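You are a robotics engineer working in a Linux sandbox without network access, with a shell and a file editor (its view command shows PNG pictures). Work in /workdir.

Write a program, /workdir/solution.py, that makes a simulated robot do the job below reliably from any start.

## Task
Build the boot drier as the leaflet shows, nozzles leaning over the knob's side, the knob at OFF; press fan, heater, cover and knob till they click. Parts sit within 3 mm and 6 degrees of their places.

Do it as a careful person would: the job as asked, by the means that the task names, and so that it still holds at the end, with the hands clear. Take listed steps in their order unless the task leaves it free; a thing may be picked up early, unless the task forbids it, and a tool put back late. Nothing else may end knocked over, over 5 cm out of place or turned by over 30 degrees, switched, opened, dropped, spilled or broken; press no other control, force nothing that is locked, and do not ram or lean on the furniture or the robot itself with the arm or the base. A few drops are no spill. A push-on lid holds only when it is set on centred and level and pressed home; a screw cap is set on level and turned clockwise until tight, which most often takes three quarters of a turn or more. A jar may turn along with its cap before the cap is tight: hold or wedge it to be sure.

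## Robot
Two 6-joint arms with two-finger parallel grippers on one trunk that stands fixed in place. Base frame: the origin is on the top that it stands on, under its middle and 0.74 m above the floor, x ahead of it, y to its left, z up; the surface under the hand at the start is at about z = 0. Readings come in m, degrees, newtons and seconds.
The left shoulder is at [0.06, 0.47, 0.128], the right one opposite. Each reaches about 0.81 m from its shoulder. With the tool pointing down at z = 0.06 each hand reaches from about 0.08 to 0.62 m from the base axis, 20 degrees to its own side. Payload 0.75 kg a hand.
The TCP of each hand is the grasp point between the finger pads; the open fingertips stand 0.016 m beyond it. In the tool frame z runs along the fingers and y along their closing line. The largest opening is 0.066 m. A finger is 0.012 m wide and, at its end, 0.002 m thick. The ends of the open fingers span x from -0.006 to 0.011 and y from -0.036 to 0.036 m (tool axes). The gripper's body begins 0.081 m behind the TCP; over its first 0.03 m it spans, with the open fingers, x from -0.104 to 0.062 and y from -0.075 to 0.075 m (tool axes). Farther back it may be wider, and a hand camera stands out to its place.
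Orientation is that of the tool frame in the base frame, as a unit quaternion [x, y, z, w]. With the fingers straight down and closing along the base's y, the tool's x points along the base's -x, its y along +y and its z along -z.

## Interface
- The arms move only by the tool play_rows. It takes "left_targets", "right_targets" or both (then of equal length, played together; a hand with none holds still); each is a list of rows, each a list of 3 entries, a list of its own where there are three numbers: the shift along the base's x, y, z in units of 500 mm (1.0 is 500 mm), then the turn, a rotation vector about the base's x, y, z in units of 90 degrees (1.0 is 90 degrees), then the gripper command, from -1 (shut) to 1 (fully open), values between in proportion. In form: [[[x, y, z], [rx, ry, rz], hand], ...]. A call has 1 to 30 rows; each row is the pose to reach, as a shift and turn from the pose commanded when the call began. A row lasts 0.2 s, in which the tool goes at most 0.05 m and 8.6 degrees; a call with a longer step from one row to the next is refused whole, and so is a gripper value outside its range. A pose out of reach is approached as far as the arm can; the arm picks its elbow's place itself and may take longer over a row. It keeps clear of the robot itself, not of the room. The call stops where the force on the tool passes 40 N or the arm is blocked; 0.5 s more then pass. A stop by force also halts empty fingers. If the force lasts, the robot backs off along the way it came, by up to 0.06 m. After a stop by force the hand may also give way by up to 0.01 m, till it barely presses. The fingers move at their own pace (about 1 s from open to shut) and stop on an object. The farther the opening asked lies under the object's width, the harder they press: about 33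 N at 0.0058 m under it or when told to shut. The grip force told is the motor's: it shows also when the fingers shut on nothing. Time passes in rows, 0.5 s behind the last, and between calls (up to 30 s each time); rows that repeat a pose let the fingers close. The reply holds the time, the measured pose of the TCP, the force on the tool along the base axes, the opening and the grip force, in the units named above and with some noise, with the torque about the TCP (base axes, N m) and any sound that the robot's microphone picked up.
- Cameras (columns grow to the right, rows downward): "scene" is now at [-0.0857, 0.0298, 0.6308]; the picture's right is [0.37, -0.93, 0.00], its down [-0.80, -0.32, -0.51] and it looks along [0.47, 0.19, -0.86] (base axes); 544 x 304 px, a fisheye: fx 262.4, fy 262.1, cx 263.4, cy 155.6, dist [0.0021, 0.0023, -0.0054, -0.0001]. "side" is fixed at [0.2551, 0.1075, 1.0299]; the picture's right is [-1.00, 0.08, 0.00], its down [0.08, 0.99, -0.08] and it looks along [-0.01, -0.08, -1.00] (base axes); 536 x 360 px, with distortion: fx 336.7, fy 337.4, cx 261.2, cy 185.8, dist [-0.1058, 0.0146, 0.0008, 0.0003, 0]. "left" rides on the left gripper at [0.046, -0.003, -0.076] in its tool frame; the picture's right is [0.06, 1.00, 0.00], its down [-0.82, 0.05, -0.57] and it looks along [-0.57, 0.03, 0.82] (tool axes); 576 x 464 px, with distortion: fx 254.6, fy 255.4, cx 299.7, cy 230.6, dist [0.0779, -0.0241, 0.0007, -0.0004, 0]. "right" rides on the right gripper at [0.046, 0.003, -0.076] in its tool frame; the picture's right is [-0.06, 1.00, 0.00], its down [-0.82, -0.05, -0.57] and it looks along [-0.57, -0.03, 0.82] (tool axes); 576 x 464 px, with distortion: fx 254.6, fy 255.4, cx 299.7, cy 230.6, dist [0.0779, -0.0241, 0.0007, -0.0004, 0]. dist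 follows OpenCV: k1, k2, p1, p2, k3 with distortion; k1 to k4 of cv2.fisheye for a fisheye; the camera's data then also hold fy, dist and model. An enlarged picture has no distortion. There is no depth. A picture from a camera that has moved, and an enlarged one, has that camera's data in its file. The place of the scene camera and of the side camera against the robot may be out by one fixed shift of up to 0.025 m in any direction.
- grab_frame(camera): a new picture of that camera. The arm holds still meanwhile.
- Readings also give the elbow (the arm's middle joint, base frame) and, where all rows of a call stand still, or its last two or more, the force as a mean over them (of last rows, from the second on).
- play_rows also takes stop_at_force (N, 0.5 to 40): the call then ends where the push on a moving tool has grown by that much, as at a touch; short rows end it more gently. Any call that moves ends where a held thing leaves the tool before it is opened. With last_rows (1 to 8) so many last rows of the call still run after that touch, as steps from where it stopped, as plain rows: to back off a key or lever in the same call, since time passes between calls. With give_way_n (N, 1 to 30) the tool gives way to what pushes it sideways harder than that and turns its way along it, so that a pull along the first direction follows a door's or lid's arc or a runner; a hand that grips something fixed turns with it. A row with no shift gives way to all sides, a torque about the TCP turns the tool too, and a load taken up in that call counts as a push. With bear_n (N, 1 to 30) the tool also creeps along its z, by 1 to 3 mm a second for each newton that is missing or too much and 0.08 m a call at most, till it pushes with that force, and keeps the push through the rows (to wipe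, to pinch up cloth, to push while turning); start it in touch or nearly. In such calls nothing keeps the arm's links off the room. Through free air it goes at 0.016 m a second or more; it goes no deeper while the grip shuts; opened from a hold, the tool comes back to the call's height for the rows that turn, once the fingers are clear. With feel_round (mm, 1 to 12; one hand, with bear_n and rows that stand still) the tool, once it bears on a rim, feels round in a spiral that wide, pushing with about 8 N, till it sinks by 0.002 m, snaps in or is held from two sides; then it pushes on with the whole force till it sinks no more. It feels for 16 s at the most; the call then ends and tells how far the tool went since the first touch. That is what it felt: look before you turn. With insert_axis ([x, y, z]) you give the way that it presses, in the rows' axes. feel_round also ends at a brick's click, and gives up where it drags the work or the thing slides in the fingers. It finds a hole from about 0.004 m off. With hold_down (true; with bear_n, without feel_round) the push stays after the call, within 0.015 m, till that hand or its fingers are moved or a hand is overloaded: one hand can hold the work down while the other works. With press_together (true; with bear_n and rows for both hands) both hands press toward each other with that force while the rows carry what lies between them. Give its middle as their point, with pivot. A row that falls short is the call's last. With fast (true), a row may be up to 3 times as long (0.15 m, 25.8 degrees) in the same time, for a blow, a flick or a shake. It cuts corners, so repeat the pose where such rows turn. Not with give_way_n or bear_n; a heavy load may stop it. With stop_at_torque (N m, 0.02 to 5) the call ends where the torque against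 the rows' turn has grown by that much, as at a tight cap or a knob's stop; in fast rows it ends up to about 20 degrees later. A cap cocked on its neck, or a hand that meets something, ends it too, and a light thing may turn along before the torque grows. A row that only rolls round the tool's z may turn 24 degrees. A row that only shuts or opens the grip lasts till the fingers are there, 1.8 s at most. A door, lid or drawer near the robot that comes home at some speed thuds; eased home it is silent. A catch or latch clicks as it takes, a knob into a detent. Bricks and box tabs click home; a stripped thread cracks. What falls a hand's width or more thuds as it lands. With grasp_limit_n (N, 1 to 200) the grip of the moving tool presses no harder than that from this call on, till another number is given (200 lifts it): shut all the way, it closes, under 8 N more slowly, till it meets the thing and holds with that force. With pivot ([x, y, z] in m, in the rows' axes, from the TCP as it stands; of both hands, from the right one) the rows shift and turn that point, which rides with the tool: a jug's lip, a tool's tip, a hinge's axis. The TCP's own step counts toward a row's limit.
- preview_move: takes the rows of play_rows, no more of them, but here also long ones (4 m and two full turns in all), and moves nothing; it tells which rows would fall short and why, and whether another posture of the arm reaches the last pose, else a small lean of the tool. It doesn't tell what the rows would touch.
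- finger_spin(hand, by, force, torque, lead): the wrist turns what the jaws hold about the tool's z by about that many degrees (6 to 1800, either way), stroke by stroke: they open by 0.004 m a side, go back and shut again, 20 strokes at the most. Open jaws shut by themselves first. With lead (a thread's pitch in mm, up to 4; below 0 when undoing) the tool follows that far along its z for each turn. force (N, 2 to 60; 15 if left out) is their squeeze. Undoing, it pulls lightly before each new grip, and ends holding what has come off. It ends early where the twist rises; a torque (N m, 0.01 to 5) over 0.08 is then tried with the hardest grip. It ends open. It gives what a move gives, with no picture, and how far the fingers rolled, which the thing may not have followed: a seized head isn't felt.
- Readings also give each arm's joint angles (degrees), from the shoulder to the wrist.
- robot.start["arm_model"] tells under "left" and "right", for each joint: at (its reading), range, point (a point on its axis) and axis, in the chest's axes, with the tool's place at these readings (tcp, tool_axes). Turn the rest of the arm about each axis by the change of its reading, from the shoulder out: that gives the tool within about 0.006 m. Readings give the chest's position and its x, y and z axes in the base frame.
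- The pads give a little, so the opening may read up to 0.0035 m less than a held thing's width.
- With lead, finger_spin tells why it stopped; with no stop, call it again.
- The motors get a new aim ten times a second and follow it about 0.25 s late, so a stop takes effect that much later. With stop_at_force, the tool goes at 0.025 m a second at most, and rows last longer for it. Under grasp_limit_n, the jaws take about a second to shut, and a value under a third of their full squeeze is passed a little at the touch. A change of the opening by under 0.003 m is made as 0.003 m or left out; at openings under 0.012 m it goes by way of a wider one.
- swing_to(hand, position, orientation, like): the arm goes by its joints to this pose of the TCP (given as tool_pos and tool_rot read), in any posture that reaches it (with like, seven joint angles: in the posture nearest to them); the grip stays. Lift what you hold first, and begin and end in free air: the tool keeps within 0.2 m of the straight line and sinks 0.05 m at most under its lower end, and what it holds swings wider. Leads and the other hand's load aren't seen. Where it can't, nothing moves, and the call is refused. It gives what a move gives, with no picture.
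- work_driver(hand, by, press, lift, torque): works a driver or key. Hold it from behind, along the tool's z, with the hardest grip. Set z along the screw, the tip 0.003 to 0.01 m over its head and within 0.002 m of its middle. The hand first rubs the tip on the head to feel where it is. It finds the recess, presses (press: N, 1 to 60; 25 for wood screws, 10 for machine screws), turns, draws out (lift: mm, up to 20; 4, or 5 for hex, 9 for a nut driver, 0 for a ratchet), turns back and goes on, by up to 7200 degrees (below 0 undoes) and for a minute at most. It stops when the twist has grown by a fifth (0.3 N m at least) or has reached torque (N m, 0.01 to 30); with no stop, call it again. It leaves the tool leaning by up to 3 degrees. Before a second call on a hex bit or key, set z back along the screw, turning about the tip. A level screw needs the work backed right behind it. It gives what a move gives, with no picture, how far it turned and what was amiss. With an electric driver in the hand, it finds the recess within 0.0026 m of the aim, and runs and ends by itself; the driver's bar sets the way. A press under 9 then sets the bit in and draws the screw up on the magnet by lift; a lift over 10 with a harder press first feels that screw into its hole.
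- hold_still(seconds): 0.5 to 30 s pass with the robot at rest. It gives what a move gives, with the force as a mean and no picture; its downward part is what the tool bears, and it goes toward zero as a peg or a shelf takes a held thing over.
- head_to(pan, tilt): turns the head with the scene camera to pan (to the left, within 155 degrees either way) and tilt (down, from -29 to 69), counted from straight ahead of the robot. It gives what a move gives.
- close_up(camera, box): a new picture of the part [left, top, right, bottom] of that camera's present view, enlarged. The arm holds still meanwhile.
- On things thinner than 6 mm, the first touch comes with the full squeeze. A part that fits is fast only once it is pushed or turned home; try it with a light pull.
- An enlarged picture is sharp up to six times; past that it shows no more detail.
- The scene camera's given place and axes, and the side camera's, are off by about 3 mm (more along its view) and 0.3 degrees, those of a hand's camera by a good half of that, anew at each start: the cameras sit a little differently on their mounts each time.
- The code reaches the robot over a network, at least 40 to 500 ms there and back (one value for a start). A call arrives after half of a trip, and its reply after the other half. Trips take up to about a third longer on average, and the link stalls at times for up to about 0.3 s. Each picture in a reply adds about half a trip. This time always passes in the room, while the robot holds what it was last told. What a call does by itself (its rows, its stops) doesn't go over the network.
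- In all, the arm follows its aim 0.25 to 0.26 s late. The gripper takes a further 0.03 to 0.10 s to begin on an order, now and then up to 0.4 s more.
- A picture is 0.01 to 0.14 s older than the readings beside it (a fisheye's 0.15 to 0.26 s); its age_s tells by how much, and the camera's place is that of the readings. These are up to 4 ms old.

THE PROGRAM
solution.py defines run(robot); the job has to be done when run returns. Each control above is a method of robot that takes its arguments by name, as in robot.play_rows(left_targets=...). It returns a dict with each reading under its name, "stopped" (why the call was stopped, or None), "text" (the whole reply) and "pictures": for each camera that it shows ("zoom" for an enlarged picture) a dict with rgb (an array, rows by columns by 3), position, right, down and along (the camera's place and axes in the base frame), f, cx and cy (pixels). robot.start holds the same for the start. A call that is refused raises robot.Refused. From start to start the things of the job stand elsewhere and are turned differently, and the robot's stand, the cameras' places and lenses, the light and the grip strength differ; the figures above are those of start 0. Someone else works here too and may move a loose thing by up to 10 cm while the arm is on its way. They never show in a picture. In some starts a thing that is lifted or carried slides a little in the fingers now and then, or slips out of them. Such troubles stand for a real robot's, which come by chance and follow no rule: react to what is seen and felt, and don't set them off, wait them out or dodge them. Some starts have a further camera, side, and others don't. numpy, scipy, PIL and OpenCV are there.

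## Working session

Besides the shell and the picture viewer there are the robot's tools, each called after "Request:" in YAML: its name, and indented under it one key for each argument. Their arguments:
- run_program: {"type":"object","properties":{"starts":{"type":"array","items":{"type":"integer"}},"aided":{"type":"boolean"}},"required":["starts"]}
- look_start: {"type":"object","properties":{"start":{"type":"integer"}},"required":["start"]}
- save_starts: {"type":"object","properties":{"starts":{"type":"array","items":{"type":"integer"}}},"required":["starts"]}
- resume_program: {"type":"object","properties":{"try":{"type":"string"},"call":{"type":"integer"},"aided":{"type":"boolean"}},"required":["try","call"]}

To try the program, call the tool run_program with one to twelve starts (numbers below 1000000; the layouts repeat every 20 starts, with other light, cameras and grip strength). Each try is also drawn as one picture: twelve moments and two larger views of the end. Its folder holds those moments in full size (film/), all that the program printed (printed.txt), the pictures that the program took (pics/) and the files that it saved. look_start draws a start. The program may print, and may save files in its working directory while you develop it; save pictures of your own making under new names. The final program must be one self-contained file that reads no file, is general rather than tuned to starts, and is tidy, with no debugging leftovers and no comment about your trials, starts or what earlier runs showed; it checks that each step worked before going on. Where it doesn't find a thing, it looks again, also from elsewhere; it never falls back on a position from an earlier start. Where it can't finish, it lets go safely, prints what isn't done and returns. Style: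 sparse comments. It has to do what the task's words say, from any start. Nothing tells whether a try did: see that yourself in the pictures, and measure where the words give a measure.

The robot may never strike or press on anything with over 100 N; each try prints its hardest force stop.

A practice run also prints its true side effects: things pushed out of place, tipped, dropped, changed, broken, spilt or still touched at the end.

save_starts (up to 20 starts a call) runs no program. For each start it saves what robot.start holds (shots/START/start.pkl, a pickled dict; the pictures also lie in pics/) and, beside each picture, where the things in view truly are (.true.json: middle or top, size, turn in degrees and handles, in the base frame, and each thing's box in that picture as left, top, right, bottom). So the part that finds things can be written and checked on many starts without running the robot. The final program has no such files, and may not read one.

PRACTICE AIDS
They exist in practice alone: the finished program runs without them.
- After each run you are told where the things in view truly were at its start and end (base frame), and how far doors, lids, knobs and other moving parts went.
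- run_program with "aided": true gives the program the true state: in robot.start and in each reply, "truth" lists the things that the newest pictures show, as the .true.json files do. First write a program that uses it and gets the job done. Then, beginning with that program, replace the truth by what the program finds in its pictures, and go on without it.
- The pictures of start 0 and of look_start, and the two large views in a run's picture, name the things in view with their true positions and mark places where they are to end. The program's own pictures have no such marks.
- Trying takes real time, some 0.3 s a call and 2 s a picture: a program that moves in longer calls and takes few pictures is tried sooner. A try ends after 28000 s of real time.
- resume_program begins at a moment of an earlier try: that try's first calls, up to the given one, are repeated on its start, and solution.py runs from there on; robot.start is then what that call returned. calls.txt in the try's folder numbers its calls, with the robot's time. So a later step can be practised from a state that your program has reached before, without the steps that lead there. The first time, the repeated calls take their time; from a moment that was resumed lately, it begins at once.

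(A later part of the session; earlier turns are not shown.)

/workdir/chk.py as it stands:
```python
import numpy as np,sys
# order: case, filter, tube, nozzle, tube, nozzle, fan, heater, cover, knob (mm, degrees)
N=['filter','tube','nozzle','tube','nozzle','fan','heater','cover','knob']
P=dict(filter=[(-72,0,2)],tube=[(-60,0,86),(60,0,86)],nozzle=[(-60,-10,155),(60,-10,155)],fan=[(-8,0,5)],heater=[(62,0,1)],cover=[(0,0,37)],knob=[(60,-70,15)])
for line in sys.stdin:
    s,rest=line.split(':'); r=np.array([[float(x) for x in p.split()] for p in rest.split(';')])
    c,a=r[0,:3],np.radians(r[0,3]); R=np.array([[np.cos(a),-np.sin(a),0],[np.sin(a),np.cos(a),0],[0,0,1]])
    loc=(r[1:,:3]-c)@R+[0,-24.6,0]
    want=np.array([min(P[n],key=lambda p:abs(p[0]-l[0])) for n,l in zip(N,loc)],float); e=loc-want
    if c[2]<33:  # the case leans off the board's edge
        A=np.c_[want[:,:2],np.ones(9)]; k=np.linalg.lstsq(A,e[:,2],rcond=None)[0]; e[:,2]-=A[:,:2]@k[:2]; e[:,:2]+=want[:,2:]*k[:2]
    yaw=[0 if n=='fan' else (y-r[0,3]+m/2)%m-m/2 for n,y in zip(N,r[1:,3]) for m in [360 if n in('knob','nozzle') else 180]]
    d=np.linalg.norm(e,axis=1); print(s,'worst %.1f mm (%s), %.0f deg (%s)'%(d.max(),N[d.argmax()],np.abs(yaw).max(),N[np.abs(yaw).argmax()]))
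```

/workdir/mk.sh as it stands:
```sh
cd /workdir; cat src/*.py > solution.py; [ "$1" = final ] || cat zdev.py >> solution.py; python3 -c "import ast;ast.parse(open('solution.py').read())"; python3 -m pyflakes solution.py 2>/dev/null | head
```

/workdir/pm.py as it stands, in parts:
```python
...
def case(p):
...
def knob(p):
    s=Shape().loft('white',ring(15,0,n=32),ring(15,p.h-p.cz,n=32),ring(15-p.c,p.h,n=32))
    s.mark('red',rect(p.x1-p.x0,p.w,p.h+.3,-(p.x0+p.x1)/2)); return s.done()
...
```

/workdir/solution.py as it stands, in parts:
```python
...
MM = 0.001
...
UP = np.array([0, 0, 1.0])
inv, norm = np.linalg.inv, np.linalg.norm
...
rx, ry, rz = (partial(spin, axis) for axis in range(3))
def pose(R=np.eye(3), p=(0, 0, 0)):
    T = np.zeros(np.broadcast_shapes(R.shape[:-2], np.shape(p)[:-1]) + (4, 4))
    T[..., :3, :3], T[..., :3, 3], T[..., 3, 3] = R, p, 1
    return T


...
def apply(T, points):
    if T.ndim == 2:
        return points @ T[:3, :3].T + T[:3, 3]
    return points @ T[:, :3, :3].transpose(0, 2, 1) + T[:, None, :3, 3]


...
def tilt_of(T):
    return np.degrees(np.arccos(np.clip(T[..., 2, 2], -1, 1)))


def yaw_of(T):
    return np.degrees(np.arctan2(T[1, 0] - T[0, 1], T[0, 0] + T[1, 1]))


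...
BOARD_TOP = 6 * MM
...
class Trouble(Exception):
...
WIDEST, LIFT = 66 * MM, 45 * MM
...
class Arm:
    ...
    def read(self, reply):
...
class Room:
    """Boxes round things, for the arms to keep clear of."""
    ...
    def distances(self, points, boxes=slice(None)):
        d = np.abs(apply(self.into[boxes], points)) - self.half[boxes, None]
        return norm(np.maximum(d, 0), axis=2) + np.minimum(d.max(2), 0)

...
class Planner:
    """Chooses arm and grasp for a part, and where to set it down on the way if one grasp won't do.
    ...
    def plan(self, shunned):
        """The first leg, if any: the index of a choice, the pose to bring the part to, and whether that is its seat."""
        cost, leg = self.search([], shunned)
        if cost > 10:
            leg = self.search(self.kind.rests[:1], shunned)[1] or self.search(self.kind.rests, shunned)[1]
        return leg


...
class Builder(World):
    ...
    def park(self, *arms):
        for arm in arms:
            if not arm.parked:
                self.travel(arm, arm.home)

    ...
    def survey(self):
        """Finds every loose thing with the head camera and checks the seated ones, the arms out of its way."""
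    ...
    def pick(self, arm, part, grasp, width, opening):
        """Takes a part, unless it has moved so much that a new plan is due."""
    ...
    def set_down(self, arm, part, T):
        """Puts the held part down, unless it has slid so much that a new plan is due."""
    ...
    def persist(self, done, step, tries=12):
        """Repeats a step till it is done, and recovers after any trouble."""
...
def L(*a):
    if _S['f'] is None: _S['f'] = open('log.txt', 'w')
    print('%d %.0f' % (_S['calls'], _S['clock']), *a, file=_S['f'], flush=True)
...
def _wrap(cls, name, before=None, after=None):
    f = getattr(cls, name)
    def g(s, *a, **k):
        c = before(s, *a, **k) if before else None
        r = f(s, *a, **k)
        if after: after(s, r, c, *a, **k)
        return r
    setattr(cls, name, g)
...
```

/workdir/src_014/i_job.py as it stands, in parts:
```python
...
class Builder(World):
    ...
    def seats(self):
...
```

```bash
cd /workdir && grep -nE "TROUBLE|PICK|SET |INSERT|SEATED|ADOPT|HUNT|SURVEY|END knob|in hand" runs/030_start5005/log.txt | tail -n 26 | cut -c1-190
```

```text
483:369 564 SEATED cover snap True done True [ 0.1  0.  -0.3 -0.9 -0.1  0. ]
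484:369 564 PICK right tube 36 lean 15 [ 282.9 -320.8   61. ] tilt 0
507:388 595  in hand [-0.3  0.   0.7 -0.1 -0.   0.1]
508:388 595 INSERT tube lean 15
580:432 652 SEATED tube snap False done True [ 0.  -0.1  0.5  0.3  0.  -0.1]
581:432 652 PICK right tube 36 lean 15 [ 394.9 -326.    60.8] tilt 0
601:452 686  in hand [ 0.6  1.5  0.  -1.   0.2  0.7]
602:452 686 INSERT tube lean 15
667:492 738 SEATED tube snap False done True [-0.1 -0.1  0.3  0.2 -0.  -0.1]
669:493 746 PICK left nozzle 43 lean 15 [380.9 213.6  40.1] tilt 1
691:512 776  in hand [ 0.4  0.1 -1.5  0.  -0.1 -0. ]
692:512 776 INSERT nozzle lean 15
775:553 833 SEATED nozzle snap False done True [-0.2  0.4  0.2  0.3 -0.1  0.4]
777:554 841 PICK right nozzle 43 lean 16 [ 177.2 -324.    40.4] tilt 1
792:572 873  in hand [ 0.1 -0.   0.9 -0.1 -0.3  0.2]
793:572 873 INSERT nozzle lean 15
859:608 924 SEATED nozzle snap False done True [-0.1 -0.2  0.2  0.5 -0.2  0.2]
861:609 934 PICK left knob 30 lean 1 [286.4 219.9  15.4] tilt 1
876:628 964  in hand [ 2.1  0.1  0.2  0.3  3.  -0.5]
877:628 964 SET knob [200. 180.   6.]
893:644 1002 PICK right knob 30 lean 30 [200.5 180.1  15. ] tilt 1
909:665 1042  in hand [-0.9 -0.1  1.7 -0.1 -0.1 -0.2]
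910:665 1042 INSERT knob lean 31
968:706 1105 SEATED knob snap True done True [ 0.  -0.2 -0.2 -0.2  0.8  0.6]
977:722 1114 SURVEY []
986:722 1114 END knob [ 0.  -0.3 -0.1 -0.3  1.   0.7]
```

```bash
cd /workdir && cat > zflip.py <<'E'
# ---- knob laid upside down beside the case, aided tries only
from types import SimpleNamespace as _NS
_bld = Builder.build
def _lay(s):
    part = s.knob
    for x, y in ((68, -124), (0, -128), (-60, -128), (68, -140), (0, -150), (140, -60), (-140, -60), (0, 90)):
        P = apply(s.case.T, np.array([x, y, 0]) * MM); inset = (np.array([.135, .35]) - np.abs(apply(inv(s.board.T), P)[:2])).min()
        if abs(inset) < 0.02: continue
        P[2] = BOARD_TOP * (inset > 0)
        if Room([(t.kind, t.T) for t in s.things if t.known and t not in (part, s.board)]).distances(P[None] + UP * 0.012).min() < 0.02: continue
        fake = _NS(T=pose(rz(yaw_of(s.case.T)), P) @ part.kind.rests[1], rise=LIFT, jammed=False)
        if Planner(s, part, fake).plan([]): break
    else: return L('NO PLACE')
    for _ in range(14):
        holder = next((a for a in s.arms if a.held), None)
        pl = Planner(s, part, fake, holder); leg = pl.plan([])
        if not leg: raise Trouble('dev: no plan')
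        k, target, final = leg; arm, grasp, width = pl.choices[k]
        s.park(*(o for o in s.arms if o is not arm))
        if not holder: s.pick(arm, part, grasp, width, pl.opening(width))
        else:
            s.set_down(arm, part, target); _true('set')
            if not arm.held and tilt_of(part.T) > 150: return
def _true(tag):
    for t in _S['truth'] or []:
        if 'knob' in t['name']: L('   TRUE', tag, {k: v for k, v in t.items() if k in ('centre', 'yaw', 'tilt')})
def _b(s):
    if 'truth' not in s.robot.start: return _bld(s)
    s.persist(lambda: all(a.calibrated for a in s.arms), s.prepare, 3)
    s.seats = s.seats[-1:]
    s.persist(lambda: tilt_of(s.knob.T) > 150 and not any(a.held for a in s.arms), lambda: _lay(s), 4)
    s.knob.known = False; s.survey(); _true('laid'); L('LAID', s.knob.known, s.knob.middle * 1e3, 'tilt %.0f' % tilt_of(s.knob.T)); print('laid at tilt %.0f' % tilt_of(s.knob.T))
    _bld(s)
Builder.build = _b
_wrap(Builder, 'pick', lambda s, *a: _true('pick'))
E
bash mk.sh; cat zflip.py >> solution.py; python3 -c "import ast;ast.parse(open('solution.py').read())"
```

```text
(no output)
```

Request:
run_program:
  starts: [5,0,13,17]
  aided: true

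```text
start 5: the program ran to its end; ended at 500 s after 271 calls; force stops 0; side effects: none; picture: runs/031_start5/film.png
truly, at the start (base frame, m): drier case middle [0.27, -0.026, 0.034], turned -15.0 degrees; air filter middle [0.36, 0.14, 0.024], turned -90.0 degrees; air tube middle [0.399, -0.327, 0.061], turned -18.0 degrees; toe nozzle middle [0.387, 0.212, 0.04], turned -3.0 degrees; air tube middle [0.287, -0.321, 0.061], turned -18.0 degrees; toe nozzle middle [0.182, -0.323, 0.04], turned 105.0 degrees; fan wheel middle [0.208, 0.178, 0.021], turned 19.0 degrees; heater block middle [0.205, 0.255, 0.015], turned -165.0 degrees; drier cover middle [0.29, -0.215, 0.022], turned 0.0 degrees; timer knob middle [0.293, 0.219, 0.015], turned 162.0 degrees; drier kit board middle [0.29, -0.025, 0.008], turned -90.0 degrees; drier leaflet middle [0.557, 0.065, 0.133], turned -95.0 degrees
truly, at the end (base frame, m): drier case middle [0.27, -0.026, 0.034], turned -15.0 degrees; air filter middle [0.36, 0.14, 0.024], turned -90.0 degrees; air tube middle [0.399, -0.327, 0.061], turned -18.0 degrees; toe nozzle middle [0.387, 0.212, 0.04], turned -3.0 degrees; air tube middle [0.287, -0.321, 0.061], turned -18.0 degrees; toe nozzle middle [0.182, -0.323, 0.04], turned 105.0 degrees; fan wheel middle [0.208, 0.178, 0.021], turned 19.0 degrees; heater block middle [0.205, 0.255, 0.015], turned -164.0 degrees; drier cover middle [0.29, -0.215, 0.022], turned 0.0 degrees; timer knob middle [0.316, -0.085, 0.049], turned -17.0 degrees
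laid at tilt 180
The boot drier is built.
kno calls 271 pics 94 sim 494 real 570

start 0: the program ran to its end; ended at 568 s after 290 calls; force stops 0; side effects: none; picture: runs/031_start0/film.png
truly, at the start (base frame, m): drier case middle [0.269, 0.042, 0.034], turned 23.0 degrees; air filter middle [0.41, 0.19, 0.024], turned -90.0 degrees; air tube middle [0.446, -0.273, 0.061], turned 100.0 degrees; toe nozzle middle [0.455, 0.272, 0.04], turned 17.0 degrees; air tube middle [0.374, -0.266, 0.061], turned -155.0 degrees; toe nozzle middle [0.234, -0.273, 0.04], turned -96.0 degrees; fan wheel middle [0.231, 0.214, 0.021], turned 120.0 degrees; heater block middle [0.378, 0.248, 0.015], turned -178.0 degrees; drier cover middle [0.34, -0.165, 0.022], turned 0.0 degrees; timer knob middle [0.305, 0.273, 0.015], turned -54.0 degrees; drier kit board middle [0.34, 0.025, 0.008], turned -90.0 degrees; drier leaflet middle [0.613, 0.127, 0.133], turned -94.0 degrees
truly, at the end (base frame, m): drier case middle [0.269, 0.042, 0.034], turned 23.0 degrees; air filter middle [0.41, 0.19, 0.024], turned -90.0 degrees; air tube middle [0.446, -0.273, 0.061], turned 100.0 degrees; toe nozzle middle [0.455, 0.272, 0.04], turned 17.0 degrees; air tube middle [0.374, -0.266, 0.061], turned -155.0 degrees; toe nozzle middle [0.234, -0.273, 0.04], turned -96.0 degrees; fan wheel middle [0.231, 0.214, 0.021], turned 120.0 degrees; heater block middle [0.378, 0.248, 0.015], turned -178.0 degrees; drier cover middle [0.34, -0.165, 0.022], turned 0.0 degrees; timer knob middle [0.342, 0.023, 0.049], turned 23.0 degrees
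laid at tilt 180
The boot drier is built.
kno calls 290 pics 95 sim 560 real 614

start 13: the program ran to its end; ended at 516 s after 316 calls; force stops 0; side effects: none; picture: runs/031_start13/film.png
truly, at the start (base frame, m): drier case middle [0.27, -0.025, 0.034], turned -90.0 degrees; air filter middle [0.36, 0.14, 0.024], turned -90.0 degrees; air tube middle [0.348, -0.303, 0.061], turned -45.0 degrees; toe nozzle middle [0.341, 0.277, 0.04], turned 134.0 degrees; air tube middle [0.274, -0.3, 0.061], turned -10.0 degrees; toe nozzle middle [0.178, -0.314, 0.04], turned 85.0 degrees; fan wheel middle [0.167, 0.155, 0.021], turned -5.0 degrees; heater block middle [0.272, 0.125, 0.015], turned -173.0 degrees; drier cover middle [0.29, -0.215, 0.022], turned 0.0 degrees; timer knob middle [0.148, 0.272, 0.014], turned 126.0 degrees; drier kit board middle [0.29, -0.025, 0.008], turned -90.0 degrees; drier leaflet middle [0.541, -0.004, 0.133], turned -89.0 degrees
truly, at the end (base frame, m): drier case middle [0.27, -0.024, 0.034], turned -91.0 degrees; air filter middle [0.36, 0.14, 0.024], turned -90.0 degrees; air tube middle [0.348, -0.303, 0.061], turned -45.0 degrees; toe nozzle middle [0.341, 0.277, 0.04], turned 134.0 degrees; air tube middle [0.274, -0.3, 0.061], turned -10.0 degrees; toe nozzle middle [0.178, -0.314, 0.04], turned 85.0 degrees; fan wheel middle [0.167, 0.155, 0.021], turned -5.0 degrees; heater block middle [0.272, 0.125, 0.015], turned -172.0 degrees; drier cover middle [0.29, -0.215, 0.022], turned 0.0 degrees; timer knob middle [0.224, -0.084, 0.049], turned -90.0 degrees
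Trouble: the knob isn't where it was
laid at tilt 180
The boot drier is built.
kno calls 316 pics 111 sim 511 real 605

start 17: the program ran to its end; ended at 501 s after 250 calls; force stops 0; side effects: none; picture: runs/031_start17/film.png
truly, at the start (base frame, m): drier case middle [0.311, 0.101, 0.034], turned -168.0 degrees; air filter middle [0.41, 0.24, 0.024], turned -90.0 degrees; air tube middle [0.43, -0.23, 0.061], turned -90.0 degrees; toe nozzle middle [0.376, 0.368, 0.04], turned -29.0 degrees; air tube middle [0.33, -0.199, 0.061], turned 136.0 degrees; toe nozzle middle [0.26, -0.23, 0.04], turned -90.0 degrees; fan wheel middle [0.207, 0.27, 0.021], turned -59.0 degrees; heater block middle [0.453, 0.303, 0.015], turned -10.0 degrees; drier cover middle [0.341, -0.072, 0.022], turned 171.0 degrees; timer knob middle [0.303, 0.33, 0.015], turned 172.0 degrees; drier kit board middle [0.34, 0.075, 0.008], turned -90.0 degrees; drier leaflet middle [0.612, 0.107, 0.133], turned -94.0 degrees
truly, at the end (base frame, m): drier case middle [0.311, 0.101, 0.034], turned -168.0 degrees; air filter middle [0.41, 0.24, 0.024], turned -90.0 degrees; air tube middle [0.43, -0.23, 0.061], turned -90.0 degrees; toe nozzle middle [0.376, 0.368, 0.04], turned -29.0 degrees; air tube middle [0.33, -0.199, 0.061], turned 136.0 degrees; toe nozzle middle [0.26, -0.23, 0.04], turned -90.0 degrees; fan wheel middle [0.202, 0.269, 0.02], turned -60.0 degrees; heater block middle [0.453, 0.303, 0.015], turned -11.0 degrees; drier cover middle [0.341, -0.072, 0.022], turned 171.0 degrees; timer knob middle [0.243, 0.133, 0.049], turned -167.0 degrees
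Trouble: stopped in row 10 (left hand): the held thing left the tool; the commanded pose is now the measured one
laid at tilt 180
The boot drier is built.
kno? + kno calls 250 pics 102 sim 488 real 513
```

```bash
cd /workdir && for s in 5 0 13 17; do echo == $s; grep -E "TROUBLE|PICK|SET |INSERT|SEATED|ADOPT|HUNT|LAID|TRUE (laid|pick)" runs/031_start$s/log.txt | awk '/TRUE laid/{p=1} p' | cut -c1-150; done
python3 - <<'E'
import re
E
bash mk.sh final && python3 lint.py; diff solution.py final_027.py; cp solution.py final_032.py; rm -rf src_032; cp -r src src_032
```

```text
== 5
129 255    TRUE laid {'centre': [0.465, -0.423, 0.009], 'yaw': 4.0, 'tilt': 180}
129 255 LAID True [ 461.2 -420.2    9.2] tilt 180
129 255    TRUE pick {'centre': [0.465, -0.423, 0.009], 'yaw': 4.0, 'tilt': 180}
129 255 PICK right knob 30 lean 45 [ 461.2 -420.2    9.2] tilt 180
146 294 SET knob [ 465.9 -413.    15. ]
163 330    TRUE pick {'centre': [0.47, -0.425, 0.015], 'yaw': -41.0, 'tilt': 90}
163 330 PICK right knob 30 lean 45 [ 462.7 -420.9   15.2] tilt 90
174 353    TRUE pick {'centre': [0.47, -0.425, 0.015], 'yaw': -41.0, 'tilt': 90}
174 353 PICK right knob 30 lean 61 [ 463.5 -420.8   15.5] tilt 91
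192 384 SET knob [ 460. -420.    0.]
208 415    TRUE pick {'centre': [0.465, -0.422, 0.009], 'yaw': 179.0, 'tilt': 0}
208 415 PICK right knob 30 lean 0 [ 459.9 -419.9    9. ] tilt 0
225 440 INSERT knob lean 0
255 485 SEATED knob snap True done True [-0.1  0.  -0.3 -1.   1.1 -0.4]
== 0
135 268    TRUE laid {'centre': [0.37, -0.024, 0.015], 'yaw': 22.0, 'tilt': 180}
135 268 LAID True [369.  -18.   15.2] tilt 180
135 268    TRUE pick {'centre': [0.37, -0.024, 0.015], 'yaw': 22.0, 'tilt': 180}
135 268 PICK right knob 30 lean 45 [369.  -18.   15.2] tilt 180
153 314 SET knob [ 463.1 -411.4   15. ]
168 353    TRUE pick {'centre': [0.457, -0.427, 0.015], 'yaw': -21.0, 'tilt': 90}
168 353 PICK right knob 30 lean 45 [ 459.8 -420.5   15.3] tilt 90
186 388 SET knob [440. 100.   6.]
192 408 SET knob [440.  40.   6.]
210 448    TRUE pick {'centre': [0.441, 0.032, 0.015], 'yaw': -161.0, 'tilt': 0}
210 448 PICK left knob 30 lean 0 [439.2  41.1  15.1] tilt 0
232 487 INSERT knob lean 1
273 548 SEATED knob snap True done True [-0.1 -0.   0.1  1.2  0.3 -0.8]
== 13
160 266    TRUE laid {'centre': [0.113, 0.06, 0.009], 'yaw': 117.0, 'tilt': 180}
160 266 LAID True [120.5  59.    9.2] tilt 180
160 266    TRUE pick {'centre': [0.113, 0.06, 0.009], 'yaw': 117.0, 'tilt': 180}
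160 266 PICK left knob 30 lean 45 [120.5  59.    9.2] tilt 180
181 307 SET knob [193.  274.1  21. ]
198 338    TRUE pick {'centre': [0.191, 0.281, 0.021], 'yaw': 130.0, 'tilt': 90}
198 338 PICK left knob 30 lean 45 [199.1 279.9  21.1] tilt 90
216 372 SET knob [200. 280.   6.]
221 385 SET knob [260. 220.   6.]
235 409    TRUE pick {'centre': [0.254, 0.222, 0.015], 'yaw': 125.0, 'tilt': 0}
235 409 PICK left knob 30 lean 10 [261.9 220.3  15.1] tilt 0
254 436 INSERT knob lean 9
298 494 SEATED knob snap True done True [-0.2 -0.1 -0.5  0.5 -0.2  0.1]
== 17
102 201    TRUE laid {'centre': [0.247, 0.283, 0.015], 'yaw': -16.0, 'tilt': 180}
102 201 LAID True [249.8 279.8  15.2] tilt 180
102 201    TRUE pick {'centre': [0.247, 0.283, 0.015], 'yaw': -16.0, 'tilt': 180}
102 201 PICK left knob 30 lean 45 [249.8 279.8  15.2] tilt 180
120 251 SET knob [260.  370.8  21. ]
136 289    TRUE pick {'centre': [0.264, 0.383, 0.021], 'yaw': 0.0, 'tilt': 90}
136 289 PICK left knob 30 lean 45 [262.  380.7  21.1] tilt 90
147 317    TRUE pick {'centre': [0.264, 0.383, 0.021], 'yaw': 0.0, 'tilt': 90}
147 317 PICK left knob 30 lean 61 [263.2 381.2  21.7] tilt 90
152 332    TRUE pick {'centre': [0.264, 0.383, 0.021], 'yaw': 0.0, 'tilt': 90}
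152 332 PICK left knob 30 lean 61 [263.6 381.4  21.1] tilt 90
169 363 INSERT knob lean 30
208 434 SEATED knob snap False done False [-0.1 -0.2  0.6  0.2 -0.9  0.8]
234 476 SEATED knob snap True done True [-0.2 -0.   0.1  0.1 -0.6  0.7]
333,334c333,334
<     grasps = [g for z, leans in ((11.5, FROM_ABOVE), (6.5, (135, 180, 225))) for a in range(0, 180, 15)
<               for g in pinches([(0, 0, z)], a, 30, leans)]
---
>     grasps = [g for a in range(0, 180, 15) for g in pinches([(0, 0, 11.5)], a, 30, FROM_ABOVE)]
>     grasps += [g for a in (0, 90) for g in pinches([(0, 0, 6.5)], a, 30, (135, 180, 225))]Traceback (most recent call last):
  File "/workdir/lint.py", line 2, in <module>
    src=open(sys.argv[1]).read(); t=ast.parse(src)
             ~~~~~~~~^^^
IndexError: list index out of range
```

```bash
cd /workdir && python3 lint.py solution.py; cmp solution.py final_032.py && grep -c "DEV ONLY" solution.py; tail -n 7 solution.py
```

```text
unused top ['run']
unused methods []
attrs never read []
long [] lines 1946
0

def run(robot):
    builder = Builder(robot)
    builder.build()
    builder.stand_down()
    missing = [seat.parts[0].name for seat in builder.seats if not (seat.done and seat.holds(3, 6))]
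    print('Not done: ' + ', '.join(missing) if missing else 'The boot drier is built.')
```

Request:
run_program:
  starts: [6001,6006,6007,6008,6009,6010,6012,6014,6015,6019,6005,6013]

```text
start 6001: the program ran to its end; ended at 1377 s after 756 calls; force stops 0; side effects: none; picture: runs/032_start6001/film.png
truly, at the start (base frame, m): drier case middle [0.32, 0.025, 0.034], turned -90.0 degrees; air filter middle [0.41, 0.19, 0.024], turned -90.0 degrees; air tube middle [0.447, -0.257, 0.061], turned 94.0 degrees; toe nozzle middle [0.371, 0.307, 0.04], turned 78.0 degrees; air tube middle [0.208, -0.04, 0.061], turned -78.0 degrees; toe nozzle middle [0.296, -0.273, 0.04], turned 74.0 degrees; fan wheel middle [0.318, 0.195, 0.021], turned 149.0 degrees; heater block middle [0.269, 0.298, 0.015], turned -180.0 degrees; drier cover middle [0.34, -0.165, 0.022], turned 0.0 degrees; timer knob middle [0.195, 0.311, 0.013], turned -142.0 degrees; drier kit board middle [0.34, 0.025, 0.008], turned -90.0 degrees; drier leaflet middle [0.603, 0.022, 0.133], turned -92.0 degrees
truly, at the end (base frame, m): drier case middle [0.32, 0.026, 0.034], turned -90.0 degrees; air filter middle [0.344, 0.098, 0.036], turned 90.0 degrees; air tube middle [0.345, -0.034, 0.12], turned 90.0 degrees; toe nozzle middle [0.335, 0.086, 0.189], turned -90.0 degrees; air tube middle [0.345, 0.086, 0.12], turned -90.0 degrees; toe nozzle middle [0.334, -0.034, 0.189], turned -91.0 degrees; fan wheel middle [0.344, 0.034, 0.039], turned 29.0 degrees; heater block middle [0.344, -0.036, 0.035], turned 90.0 degrees; drier cover middle [0.344, 0.026, 0.071], turned -90.0 degrees; timer knob middle [0.274, -0.034, 0.049], turned -91.0 degrees
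The boot drier is built.

start 6006: the program ran to its end; ended at 2926 s after 1582 calls; force stops 0; side effects: none; picture: runs/032_start6006/film.png
truly, at the start (base frame, m): drier case middle [0.32, 0.025, 0.034], turned -90.0 degrees; air filter middle [0.41, 0.19, 0.024], turned -90.0 degrees; air tube middle [0.43, -0.28, 0.061], turned -90.0 degrees; toe nozzle middle [0.295, 0.327, 0.04], turned -89.0 degrees; air tube middle [0.367, -0.266, 0.061], turned 123.0 degrees; toe nozzle middle [0.224, -0.26, 0.04], turned 32.0 degrees; fan wheel middle [0.273, 0.191, 0.021], turned -24.0 degrees; heater block middle [0.426, 0.248, 0.015], turned -176.0 degrees; drier cover middle [0.38, -0.155, 0.022], turned 5.0 degrees; timer knob middle [0.22, 0.27, 0.015], turned -65.0 degrees; drier kit board middle [0.34, 0.025, 0.008], turned -90.0 degrees; drier leaflet middle [0.615, -0.001, 0.133], turned -89.0 degrees
truly, at the end (base frame, m): drier case middle [0.321, 0.025, 0.034], turned -90.0 degrees; air filter middle [0.345, 0.097, 0.036], turned -90.0 degrees; air tube middle [0.43, -0.28, 0.061], turned -90.0 degrees; toe nozzle middle [0.295, 0.327, 0.04], turned -89.0 degrees; air tube middle [0.367, -0.266, 0.061], turned 123.0 degrees; toe nozzle middle [0.224, -0.26, 0.04], turned 32.0 degrees; fan wheel middle [0.345, 0.033, 0.039], turned -151.0 degrees; heater block middle [0.345, -0.037, 0.035], turned 90.0 degrees; drier cover middle [0.344, -0.13, 0.046], turned -17.0 degrees; timer knob middle [0.22, 0.27, 0.015], turned -65.0 degrees
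Trouble: stopped in row 6 (right hand): the held thing left the tool; the commanded pose is now the measured one
Trouble: stopped in row 12 (right hand): the held thing left the tool; the commanded pose is now the measured one
Trouble: no way to hold the cover
Trouble: the cover isn't where it was
Trouble: the cover isn't where it was
Trouble: the cover isn't where it was
Trouble: the cover isn't where it was
Trouble: the cover isn't where it was
Trouble: the cover isn't where it was
Trouble: the cover isn't where it was
Trouble: the cover isn't where it was
Trouble: the cover isn't where it was
Not done: cover, tube, tube, nozzle, nozzle, knob

start 6007: the program ran to its end; ended at 1033 s after 611 calls; force stops 0; side effects: none; picture: runs/032_start6007/film.png
truly, at the start (base frame, m): drier case middle [0.269, 0.081, 0.032], turned -170.0 degrees; air filter middle [0.41, 0.19, 0.024], turned -90.0 degrees; air tube middle [0.357, -0.256, 0.061], turned 117.0 degrees; toe nozzle middle [0.366, 0.32, 0.04], turned 25.0 degrees; air tube middle [0.137, -0.157, 0.018], turned -10.0 degrees; toe nozzle middle [0.26, -0.28, 0.04], turned -90.0 degrees; fan wheel middle [0.285, 0.22, 0.021], turned -90.0 degrees; heater block middle [0.41, 0.25, 0.023], turned -90.0 degrees; drier cover middle [0.355, -0.105, 0.022], turned 175.0 degrees; timer knob middle [0.211, 0.22, 0.015], turned 79.0 degrees; drier kit board middle [0.34, 0.025, 0.008], turned -90.0 degrees; drier leaflet middle [0.617, -0.047, 0.133], turned -89.0 degrees
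truly, at the end (base frame, m): drier case middle [0.269, 0.081, 0.032], turned -170.0 degrees; air filter middle [0.344, 0.07, 0.036], turned -170.0 degrees; air tube middle [0.332, 0.067, 0.12], turned -169.0 degrees; toe nozzle middle [0.328, 0.077, 0.189], turned -170.0 degrees; air tube middle [0.213, 0.046, 0.118], turned -170.0 degrees; toe nozzle middle [0.209, 0.055, 0.187], turned -170.0 degrees; fan wheel middle [0.281, 0.058, 0.038], turned 130.0 degrees; heater block middle [0.212, 0.046, 0.033], turned -170.0 degrees; drier cover middle [0.273, 0.057, 0.07], turned -170.0 degrees; timer knob middle [0.202, 0.115, 0.047], turned -170.0 degrees
The boot drier is built.

start 6008: the program ran to its end; ended at 1109 s after 712 calls; force stops 0; side effects: none; picture: runs/032_start6008/film.png
truly, at the start (base frame, m): drier case middle [0.253, 0.03, 0.032], turned 4.0 degrees; air filter middle [0.41, 0.19, 0.024], turned -90.0 degrees; air tube middle [0.395, -0.256, 0.061], turned 90.0 degrees; toe nozzle middle [0.441, 0.318, 0.04], turned -35.0 degrees; air tube middle [0.339, -0.282, 0.061], turned 57.0 degrees; toe nozzle middle [0.212, -0.253, 0.04], turned -80.0 degrees; fan wheel middle [0.193, 0.318, 0.019], turned 118.0 degrees; heater block middle [0.282, 0.226, 0.015], turned -176.0 degrees; drier cover middle [0.34, -0.165, 0.022], turned 0.0 degrees; timer knob middle [0.329, 0.317, 0.015], turned 95.0 degrees; drier kit board middle [0.34, 0.025, 0.008], turned -90.0 degrees; drier leaflet middle [0.611, 0.071, 0.133], turned -86.0 degrees
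truly, at the end (base frame, m): drier case middle [0.253, 0.029, 0.032], turned 3.0 degrees; air filter middle [0.179, 0.049, 0.033], turned -176.0 degrees; air tube middle [0.309, 0.057, 0.12], turned -177.0 degrees; toe nozzle middle [0.309, 0.047, 0.189], turned 3.0 degrees; air tube middle [0.19, 0.049, 0.118], turned -176.0 degrees; toe nozzle middle [0.19, 0.039, 0.187], turned 4.0 degrees; fan wheel middle [0.243, 0.053, 0.037], turned 33.0 degrees; heater block middle [0.313, 0.057, 0.035], turned -177.0 degrees; drier cover middle [0.251, 0.053, 0.07], turned 3.0 degrees; timer knob middle [0.315, -0.013, 0.049], turned 4.0 degrees
Trouble: the knob isn't where it was
The boot drier is built.

start 6009: the program ran to its end; ended at 1144 s after 704 calls; force stops 0; side effects: none; picture: runs/032_start6009/film.png
truly, at the start (base frame, m): drier case middle [0.32, 0.025, 0.034], turned -90.0 degrees; air filter middle [0.41, 0.19, 0.024], turned -90.0 degrees; air tube middle [0.387, -0.274, 0.061], turned -109.0 degrees; toe nozzle middle [0.44, 0.31, 0.04], turned -63.0 degrees; air tube middle [0.324, -0.278, 0.061], turned -55.0 degrees; toe nozzle middle [0.194, -0.283, 0.038], turned 9.0 degrees; fan wheel middle [0.334, 0.262, 0.021], turned 172.0 degrees; heater block middle [0.198, 0.131, 0.014], turned -180.0 degrees; drier cover middle [0.34, -0.165, 0.022], turned 0.0 degrees; timer knob middle [0.304, 0.328, 0.015], turned 0.0 degrees; drier kit board middle [0.34, 0.025, 0.008], turned -90.0 degrees; drier leaflet middle [0.595, 0.113, 0.133], turned -90.0 degrees
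truly, at the end (base frame, m): drier case middle [0.32, 0.025, 0.034], turned -90.0 degrees; air filter middle [0.345, 0.097, 0.036], turned 90.0 degrees; air tube middle [0.345, 0.085, 0.12], turned 90.0 degrees; toe nozzle middle [0.334, 0.085, 0.189], turned -90.0 degrees; air tube middle [0.344, -0.035, 0.12], turned 90.0 degrees; toe nozzle middle [0.334, -0.035, 0.189], turned -90.0 degrees; fan wheel middle [0.345, 0.033, 0.039], turned 90.0 degrees; heater block middle [0.345, -0.037, 0.035], turned -90.0 degrees; drier cover middle [0.345, 0.025, 0.071], turned -90.0 degrees; timer knob middle [0.275, -0.035, 0.049], turned -91.0 degrees
The boot drier is built.

start 6010: the program ran to its end; ended at 1072 s after 649 calls; force stops 0; side effects: none; picture: runs/032_start6010/film.png
truly, at the start (base frame, m): drier case middle [0.32, 0.025, 0.034], turned -90.0 degrees; air filter middle [0.41, 0.19, 0.024], turned -90.0 degrees; air tube middle [0.254, -0.285, 0.061], turned 5.0 degrees; toe nozzle middle [0.338, 0.326, 0.04], turned 27.0 degrees; air tube middle [0.132, -0.203, 0.014], turned -69.0 degrees; toe nozzle middle [0.164, -0.016, 0.018], turned -60.0 degrees; fan wheel middle [0.314, 0.249, 0.021], turned -179.0 degrees; heater block middle [0.41, 0.25, 0.023], turned -90.0 degrees; drier cover middle [0.34, -0.165, 0.022], turned 0.0 degrees; timer knob middle [0.223, 0.286, 0.015], turned 27.0 degrees; drier kit board middle [0.34, 0.025, 0.008], turned -90.0 degrees; drier leaflet middle [0.618, 0.048, 0.133], turned -90.0 degrees
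truly, at the end (base frame, m): drier case middle [0.32, 0.026, 0.034], turned -90.0 degrees; air filter middle [0.343, 0.098, 0.036], turned 90.0 degrees; air tube middle [0.344, 0.086, 0.12], turned -90.0 degrees; toe nozzle middle [0.334, 0.085, 0.189], turned -90.0 degrees; air tube middle [0.344, -0.034, 0.12], turned -90.0 degrees; toe nozzle middle [0.334, -0.034, 0.189], turned -91.0 degrees; fan wheel middle [0.344, 0.034, 0.039], turned 151.0 degrees; heater block middle [0.345, -0.036, 0.035], turned -90.0 degrees; drier cover middle [0.344, 0.026, 0.071], turned -90.0 degrees; timer knob middle [0.275, -0.035, 0.049], turned -91.0 degrees
The boot drier is built.

start 6012: the program ran to its end; ended at 1342 s after 742 calls; force stops 0; side effects: none; picture: runs/032_start6012/film.png
truly, at the start (base frame, m): drier case middle [0.311, 0.043, 0.034], turned 130.0 degrees; air filter middle [0.41, 0.19, 0.024], turned -90.0 degrees; air tube middle [0.383, -0.257, 0.061], turned 81.0 degrees; toe nozzle middle [0.379, 0.326, 0.04], turned -48.0 degrees; air tube middle [0.327, -0.272, 0.061], turned 33.0 degrees; toe nozzle middle [0.253, -0.255, 0.04], turned -172.0 degrees; fan wheel middle [0.243, 0.222, 0.021], turned 97.0 degrees; heater block middle [0.344, 0.246, 0.015], turned 178.0 degrees; drier cover middle [0.34, -0.165, 0.022], turned 0.0 degrees; timer knob middle [0.199, 0.287, 0.014], turned -135.0 degrees; drier kit board middle [0.34, 0.025, 0.008], turned -90.0 degrees; drier leaflet middle [0.612, -0.037, 0.133], turned -93.0 degrees
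truly, at the end (base frame, m): drier case middle [0.311, 0.044, 0.034], turned 129.0 degrees; air filter middle [0.337, -0.027, 0.036], turned 129.0 degrees; air tube middle [0.33, -0.019, 0.12], turned -51.0 degrees; toe nozzle middle [0.262, 0.082, 0.189], turned 130.0 degrees; air tube middle [0.254, 0.075, 0.12], turned 129.0 degrees; toe nozzle middle [0.337, -0.012, 0.189], turned 129.0 degrees; fan wheel middle [0.297, 0.022, 0.039], turned -171.0 degrees; heater block middle [0.253, 0.076, 0.035], turned -51.0 degrees; drier cover middle [0.292, 0.028, 0.071], turned -51.0 degrees; timer knob middle [0.308, 0.119, 0.049], turned 129.0 degrees
Trouble: the case isn't where it was
The boot drier is built.

start 6014: the program ran to its end; ended at 1133 s after 736 calls; force stops 0; side effects: none; picture: runs/032_start6014/film.png
truly, at the start (base frame, m): drier case middle [0.271, -0.025, 0.034], turned -90.0 degrees; air filter middle [0.36, 0.14, 0.024], turned -90.0 degrees; air tube middle [0.395, -0.291, 0.061], turned 169.0 degrees; toe nozzle middle [0.341, 0.277, 0.04], turned 50.0 degrees; air tube middle [0.087, -0.078, 0.014], turned 78.0 degrees; toe nozzle middle [0.18, -0.3, 0.04], turned 87.0 degrees; fan wheel middle [0.189, 0.174, 0.021], turned -10.0 degrees; heater block middle [0.401, 0.208, 0.015], turned -24.0 degrees; drier cover middle [0.29, -0.215, 0.022], turned 0.0 degrees; timer knob middle [0.262, 0.12, 0.015], turned 160.0 degrees; drier kit board middle [0.29, -0.025, 0.008], turned -90.0 degrees; drier leaflet middle [0.559, -0.052, 0.133], turned -92.0 degrees
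truly, at the end (base frame, m): drier case middle [0.27, -0.025, 0.034], turned -90.0 degrees; air filter middle [0.294, 0.047, 0.036], turned 90.0 degrees; air tube middle [0.294, 0.035, 0.12], turned -90.0 degrees; toe nozzle middle [0.285, -0.084, 0.189], turned -90.0 degrees; air tube middle [0.295, -0.085, 0.12], turned 90.0 degrees; toe nozzle middle [0.284, 0.034, 0.189], turned -90.0 degrees; fan wheel middle [0.295, -0.017, 0.039], turned 90.0 degrees; heater block middle [0.294, -0.087, 0.035], turned -91.0 degrees; drier cover middle [0.295, -0.025, 0.071], turned 90.0 degrees; timer knob middle [0.224, -0.085, 0.049], turned -90.0 degrees
Trouble: the nozzle isn't where it was
The boot drier is built.

start 6015: the program ran to its end; ended at 1145 s after 675 calls; force stops 0; side effects: none; picture: runs/032_start6015/film.png
truly, at the start (base frame, m): drier case middle [0.244, 0.055, 0.032], turned 175.0 degrees; air filter middle [0.41, 0.19, 0.024], turned -90.0 degrees; air tube middle [0.435, -0.256, 0.061], turned -175.0 degrees; toe nozzle middle [0.405, 0.32, 0.04], turned -90.0 degrees; air tube middle [0.294, -0.268, 0.061], turned 47.0 degrees; toe nozzle middle [0.207, -0.263, 0.04], turned -28.0 degrees; fan wheel middle [0.194, 0.278, 0.019], turned -83.0 degrees; heater block middle [0.302, 0.232, 0.015], turned 178.0 degrees; drier cover middle [0.37, -0.135, 0.022], turned -164.0 degrees; timer knob middle [0.249, 0.165, 0.015], turned 6.0 degrees; drier kit board middle [0.34, 0.025, 0.008], turned -90.0 degrees; drier leaflet middle [0.613, 0.026, 0.133], turned -87.0 degrees
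truly, at the end (base frame, m): drier case middle [0.244, 0.054, 0.032], turned 175.0 degrees; air filter middle [0.313, 0.024, 0.035], turned -5.0 degrees; air tube middle [0.181, 0.035, 0.118], turned 175.0 degrees; toe nozzle middle [0.18, 0.046, 0.187], turned 175.0 degrees; air tube middle [0.3, 0.025, 0.12], turned 175.0 degrees; toe nozzle middle [0.299, 0.034, 0.189], turned 175.0 degrees; fan wheel middle [0.25, 0.029, 0.037], turned 175.0 degrees; heater block middle [0.18, 0.035, 0.033], turned 175.0 degrees; drier cover middle [0.241, 0.03, 0.07], turned 175.0 degrees; timer knob middle [0.188, 0.105, 0.047], turned 174.0 degrees
The boot drier is built.

start 6019: the program ran to its end; ended at 1078 s after 685 calls; force stops 0; side effects: none; picture: runs/032_start6019/film.png
truly, at the start (base frame, m): drier case middle [0.265, 0.018, 0.034], turned -24.0 degrees; air filter middle [0.41, 0.19, 0.024], turned -90.0 degrees; air tube middle [0.405, -0.272, 0.061], turned -30.0 degrees; toe nozzle middle [0.428, 0.279, 0.04], turned 56.0 degrees; air tube middle [0.144, -0.259, 0.018], turned 17.0 degrees; toe nozzle middle [0.293, -0.269, 0.04], turned -33.0 degrees; fan wheel middle [0.317, 0.186, 0.021], turned -118.0 degrees; heater block middle [0.214, 0.251, 0.015], turned 177.0 degrees; drier cover middle [0.34, -0.165, 0.022], turned 0.0 degrees; timer knob middle [0.339, 0.296, 0.015], turned 18.0 degrees; drier kit board middle [0.34, 0.025, 0.008], turned -90.0 degrees; drier leaflet middle [0.607, 0.113, 0.133], turned -87.0 degrees
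truly, at the end (base frame, m): drier case middle [0.265, 0.017, 0.034], turned -24.0 degrees; air filter middle [0.209, 0.069, 0.036], turned 156.0 degrees; air tube middle [0.22, 0.064, 0.12], turned -24.0 degrees; toe nozzle middle [0.216, 0.056, 0.189], turned -24.0 degrees; air tube middle [0.33, 0.015, 0.12], turned -24.0 degrees; toe nozzle middle [0.326, 0.006, 0.189], turned -24.0 degrees; fan wheel middle [0.268, 0.043, 0.039], turned 156.0 degrees; heater block middle [0.332, 0.015, 0.035], turned 156.0 degrees; drier cover middle [0.275, 0.04, 0.071], turned -24.0 degrees; timer knob middle [0.302, -0.049, 0.049], turned -25.0 degrees
The boot drier is built.

start 6005: the program ran to its end; ended at 1189 s after 672 calls; force stops 0; side effects: none; picture: runs/032_start6005/film.png
truly, at the start (base frame, m): drier case middle [0.27, -0.026, 0.034], turned -15.0 degrees; air filter middle [0.36, 0.14, 0.024], turned -90.0 degrees; air tube middle [0.399, -0.327, 0.061], turned -18.0 degrees; toe nozzle middle [0.387, 0.212, 0.04], turned -3.0 degrees; air tube middle [0.287, -0.321, 0.061], turned -18.0 degrees; toe nozzle middle [0.182, -0.323, 0.04], turned 105.0 degrees; fan wheel middle [0.208, 0.178, 0.021], turned 19.0 degrees; heater block middle [0.205, 0.255, 0.015], turned -165.0 degrees; drier cover middle [0.29, -0.215, 0.022], turned 0.0 degrees; timer knob middle [0.293, 0.219, 0.015], turned 162.0 degrees; drier kit board middle [0.29, -0.025, 0.008], turned -90.0 degrees; drier leaflet middle [0.557, 0.065, 0.133], turned -95.0 degrees
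truly, at the end (base frame, m): drier case middle [0.269, -0.026, 0.034], turned -15.0 degrees; air filter middle [0.206, 0.017, 0.036], turned -15.0 degrees; air tube middle [0.333, -0.018, 0.12], turned -15.0 degrees; toe nozzle middle [0.214, 0.003, 0.189], turned -15.0 degrees; air tube middle [0.217, 0.013, 0.12], turned -15.0 degrees; toe nozzle middle [0.33, -0.028, 0.189], turned -15.0 degrees; fan wheel middle [0.268, 0.0, 0.039], turned -105.0 degrees; heater block middle [0.336, -0.018, 0.035], turned -15.0 degrees; drier cover middle [0.276, -0.002, 0.071], turned -15.0 degrees; timer knob middle [0.315, -0.085, 0.049], turned -14.0 degrees
The boot drier is built.

start 6013: the program ran to its end; ended at 1078 s after 713 calls; force stops 0; side effects: none; picture: runs/032_start6013/film.png
truly, at the start (base frame, m): drier case middle [0.271, -0.025, 0.034], turned -90.0 degrees; air filter middle [0.36, 0.14, 0.024], turned -90.0 degrees; air tube middle [0.348, -0.303, 0.061], turned -45.0 degrees; toe nozzle middle [0.341, 0.277, 0.04], turned 135.0 degrees; air tube middle [0.274, -0.3, 0.061], turned -10.0 degrees; toe nozzle middle [0.178, -0.314, 0.04], turned 85.0 degrees; fan wheel middle [0.167, 0.155, 0.021], turned -5.0 degrees; heater block middle [0.272, 0.126, 0.015], turned -173.0 degrees; drier cover middle [0.29, -0.215, 0.022], turned 0.0 degrees; timer knob middle [0.148, 0.272, 0.014], turned 126.0 degrees; drier kit board middle [0.29, -0.025, 0.008], turned -90.0 degrees; drier leaflet middle [0.541, -0.003, 0.133], turned -89.0 degrees
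truly, at the end (base frame, m): drier case middle [0.27, -0.025, 0.034], turned -90.0 degrees; air filter middle [0.295, 0.048, 0.036], turned -90.0 degrees; air tube middle [0.295, -0.084, 0.12], turned 90.0 degrees; toe nozzle middle [0.284, 0.036, 0.189], turned -90.0 degrees; air tube middle [0.294, 0.035, 0.12], turned 90.0 degrees; toe nozzle middle [0.285, -0.084, 0.189], turned -90.0 degrees; fan wheel middle [0.295, -0.017, 0.039], turned -150.0 degrees; heater block middle [0.295, -0.087, 0.035], turned -90.0 degrees; drier cover middle [0.295, -0.025, 0.071], turned -90.0 degrees; timer knob middle [0.225, -0.085, 0.049], turned -86.0 degrees
The boot drier is built.
```

```bash
cd /workdir && python3 chk.py <<'E'
6001:320 26 34 -90;344 98 36 90;345 -34 120 90;335 86 189 -90;345 86 120 -90;334 -34 189 -91;344 34 39 29;344 -36 35 90;344 26 71 -90;274 -34 49 -91
6007:269 81 32 -170;344 70 36 -170;332 67 120 -169;328 77 189 -170;213 46 118 -170;209 55 187 -170;281 58 38 130;212 46 33 -170;273 57 70 -170;202 115 47 -170
6008:253 29 32 3;179 49 33 -176;309 57 120 -177;309 47 189 3;190 49 118 -176;190 39 187 4;243 53 37 33;313 57 35 -177;251 53 70 3;315 -13 49 4
6009:320 25 34 -90;345 97 36 90;345 85 120 90;334 85 189 -90;344 -35 120 90;334 -35 189 -90;345 33 39 90;345 -37 35 -90;345 25 71 -90;275 -35 49 -91
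6010:320 26 34 -90;343 98 36 90;344 86 120 -90;334 85 189 -90;344 -34 120 -90;334 -34 189 -91;344 34 39 151;345 -36 35 -90;344 26 71 -90;275 -35 49 -91
6012:311 44 34 129;337 -27 36 129;330 -19 120 -51;262 82 189 130;254 75 120 129;337 -12 189 129;297 22 39 -171;253 76 35 -51;292 28 71 -51;308 119 49 129
6014:270 -25 34 -90;294 47 36 90;294 35 120 -90;285 -84 189 -90;295 -85 120 90;284 34 189 -90;295 -17 39 90;294 -87 35 -91;295 -25 71 90;224 -85 49 -90
6015:244 54 32 175;313 24 35 -5;181 35 118 175;180 46 187 175;300 25 120 175;299 34 189 175;250 29 37 175;180 35 33 175;241 30 70 175;188 105 47 174
6019:265 17 34 -24;209 69 36 156;220 64 120 -24;216 56 189 -24;330 15 120 -24;326 6 189 -24;268 43 39 156;332 15 35 156;275 40 71 -24;302 -49 49 -25
6005:269 -26 34 -15;206 17 36 -15;333 -18 120 -15;214 3 189 -15;217 13 120 -15;330 -28 189 -15;268 0 39 -105;336 -18 35 -15;276 -2 71 -15;315 -85 49 -14
6013:270 -25 34 -90;295 48 36 -90;295 -84 120 90;284 36 189 -90;294 35 120 90;285 -84 189 -90;295 -17 39 -150;295 -87 35 -90;295 -25 71 -90;225 -85 49 -86
E
ls runs/032_start6006/film; grep -n swing_to runs/032_start6006/calls.txt | head -30 | tr '\n' ';'; ls runs/032_start6006/pics/*_scene.png | head -30 | xargs -n1 basename | tr '\n' ' '
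```

```text
6001 worst 0.6 mm (knob), 1 deg (nozzle)
6007 worst 1.6 mm (nozzle), 1 deg (tube)
6008 worst 2.0 mm (nozzle), 1 deg (filter)
6009 worst 0.6 mm (tube), 1 deg (knob)
6010 worst 1.6 mm (filter), 1 deg (nozzle)
6012 worst 1.0 mm (tube), 1 deg (nozzle)
6014 worst 1.2 mm (nozzle), 1 deg (heater)
6015 worst 1.9 mm (nozzle), 1 deg (knob)
6019 worst 1.3 mm (nozzle), 1 deg (knob)
6005 worst 1.0 mm (nozzle), 1 deg (knob)
6013 worst 1.2 mm (nozzle), 4 deg (knob)
00_0s.png
01_121s.png
02_475s.png
03_865s.png
04_1065s.png
05_1653s.png
06_1778s.png
07_2085s.png
08_2289s.png
09_2488s.png
10_2735s.png
11_2926s.png
1:1 1.1 s swing_to;4:4 10.4 s swing_to;411:411 810.4 s swing_to;449:449 877.7 s swing_to;536:536 1028.1 s swing_to;640:640 1213.5 s swing_to;769:769 1449.6 s swing_to;880:880 1645.6 s swing_to;999:999 1864.3 s swing_to;1115:1115 2072.1 s swing_to;1228:1228 2275.3 s swing_to;1342:1342 2477.5 s swing_to;1464:1464 2697.8 s swing_to;1580:1580 2915.9 s swing_to;000_scene.png 010_scene.png 1064_scene.png 1078_scene.png 1092_scene.png 1181_scene.png 1195_scene.png 1208_scene.png 1295_scene.png 1309_scene.png 1323_scene.png 1409_scene.png 1423_scene.png 1437_scene.png 1532_scene.png 1546_scene.png 1559_scene.png 465_scene.png 504_scene.png 517_scene.png 530_scene.png 592_scene.png 606_scene.png 619_scene.png 699_scene.png 713_scene.png 727_scene.png 829_scene.png 843_scene.png 857_scene.png 
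```

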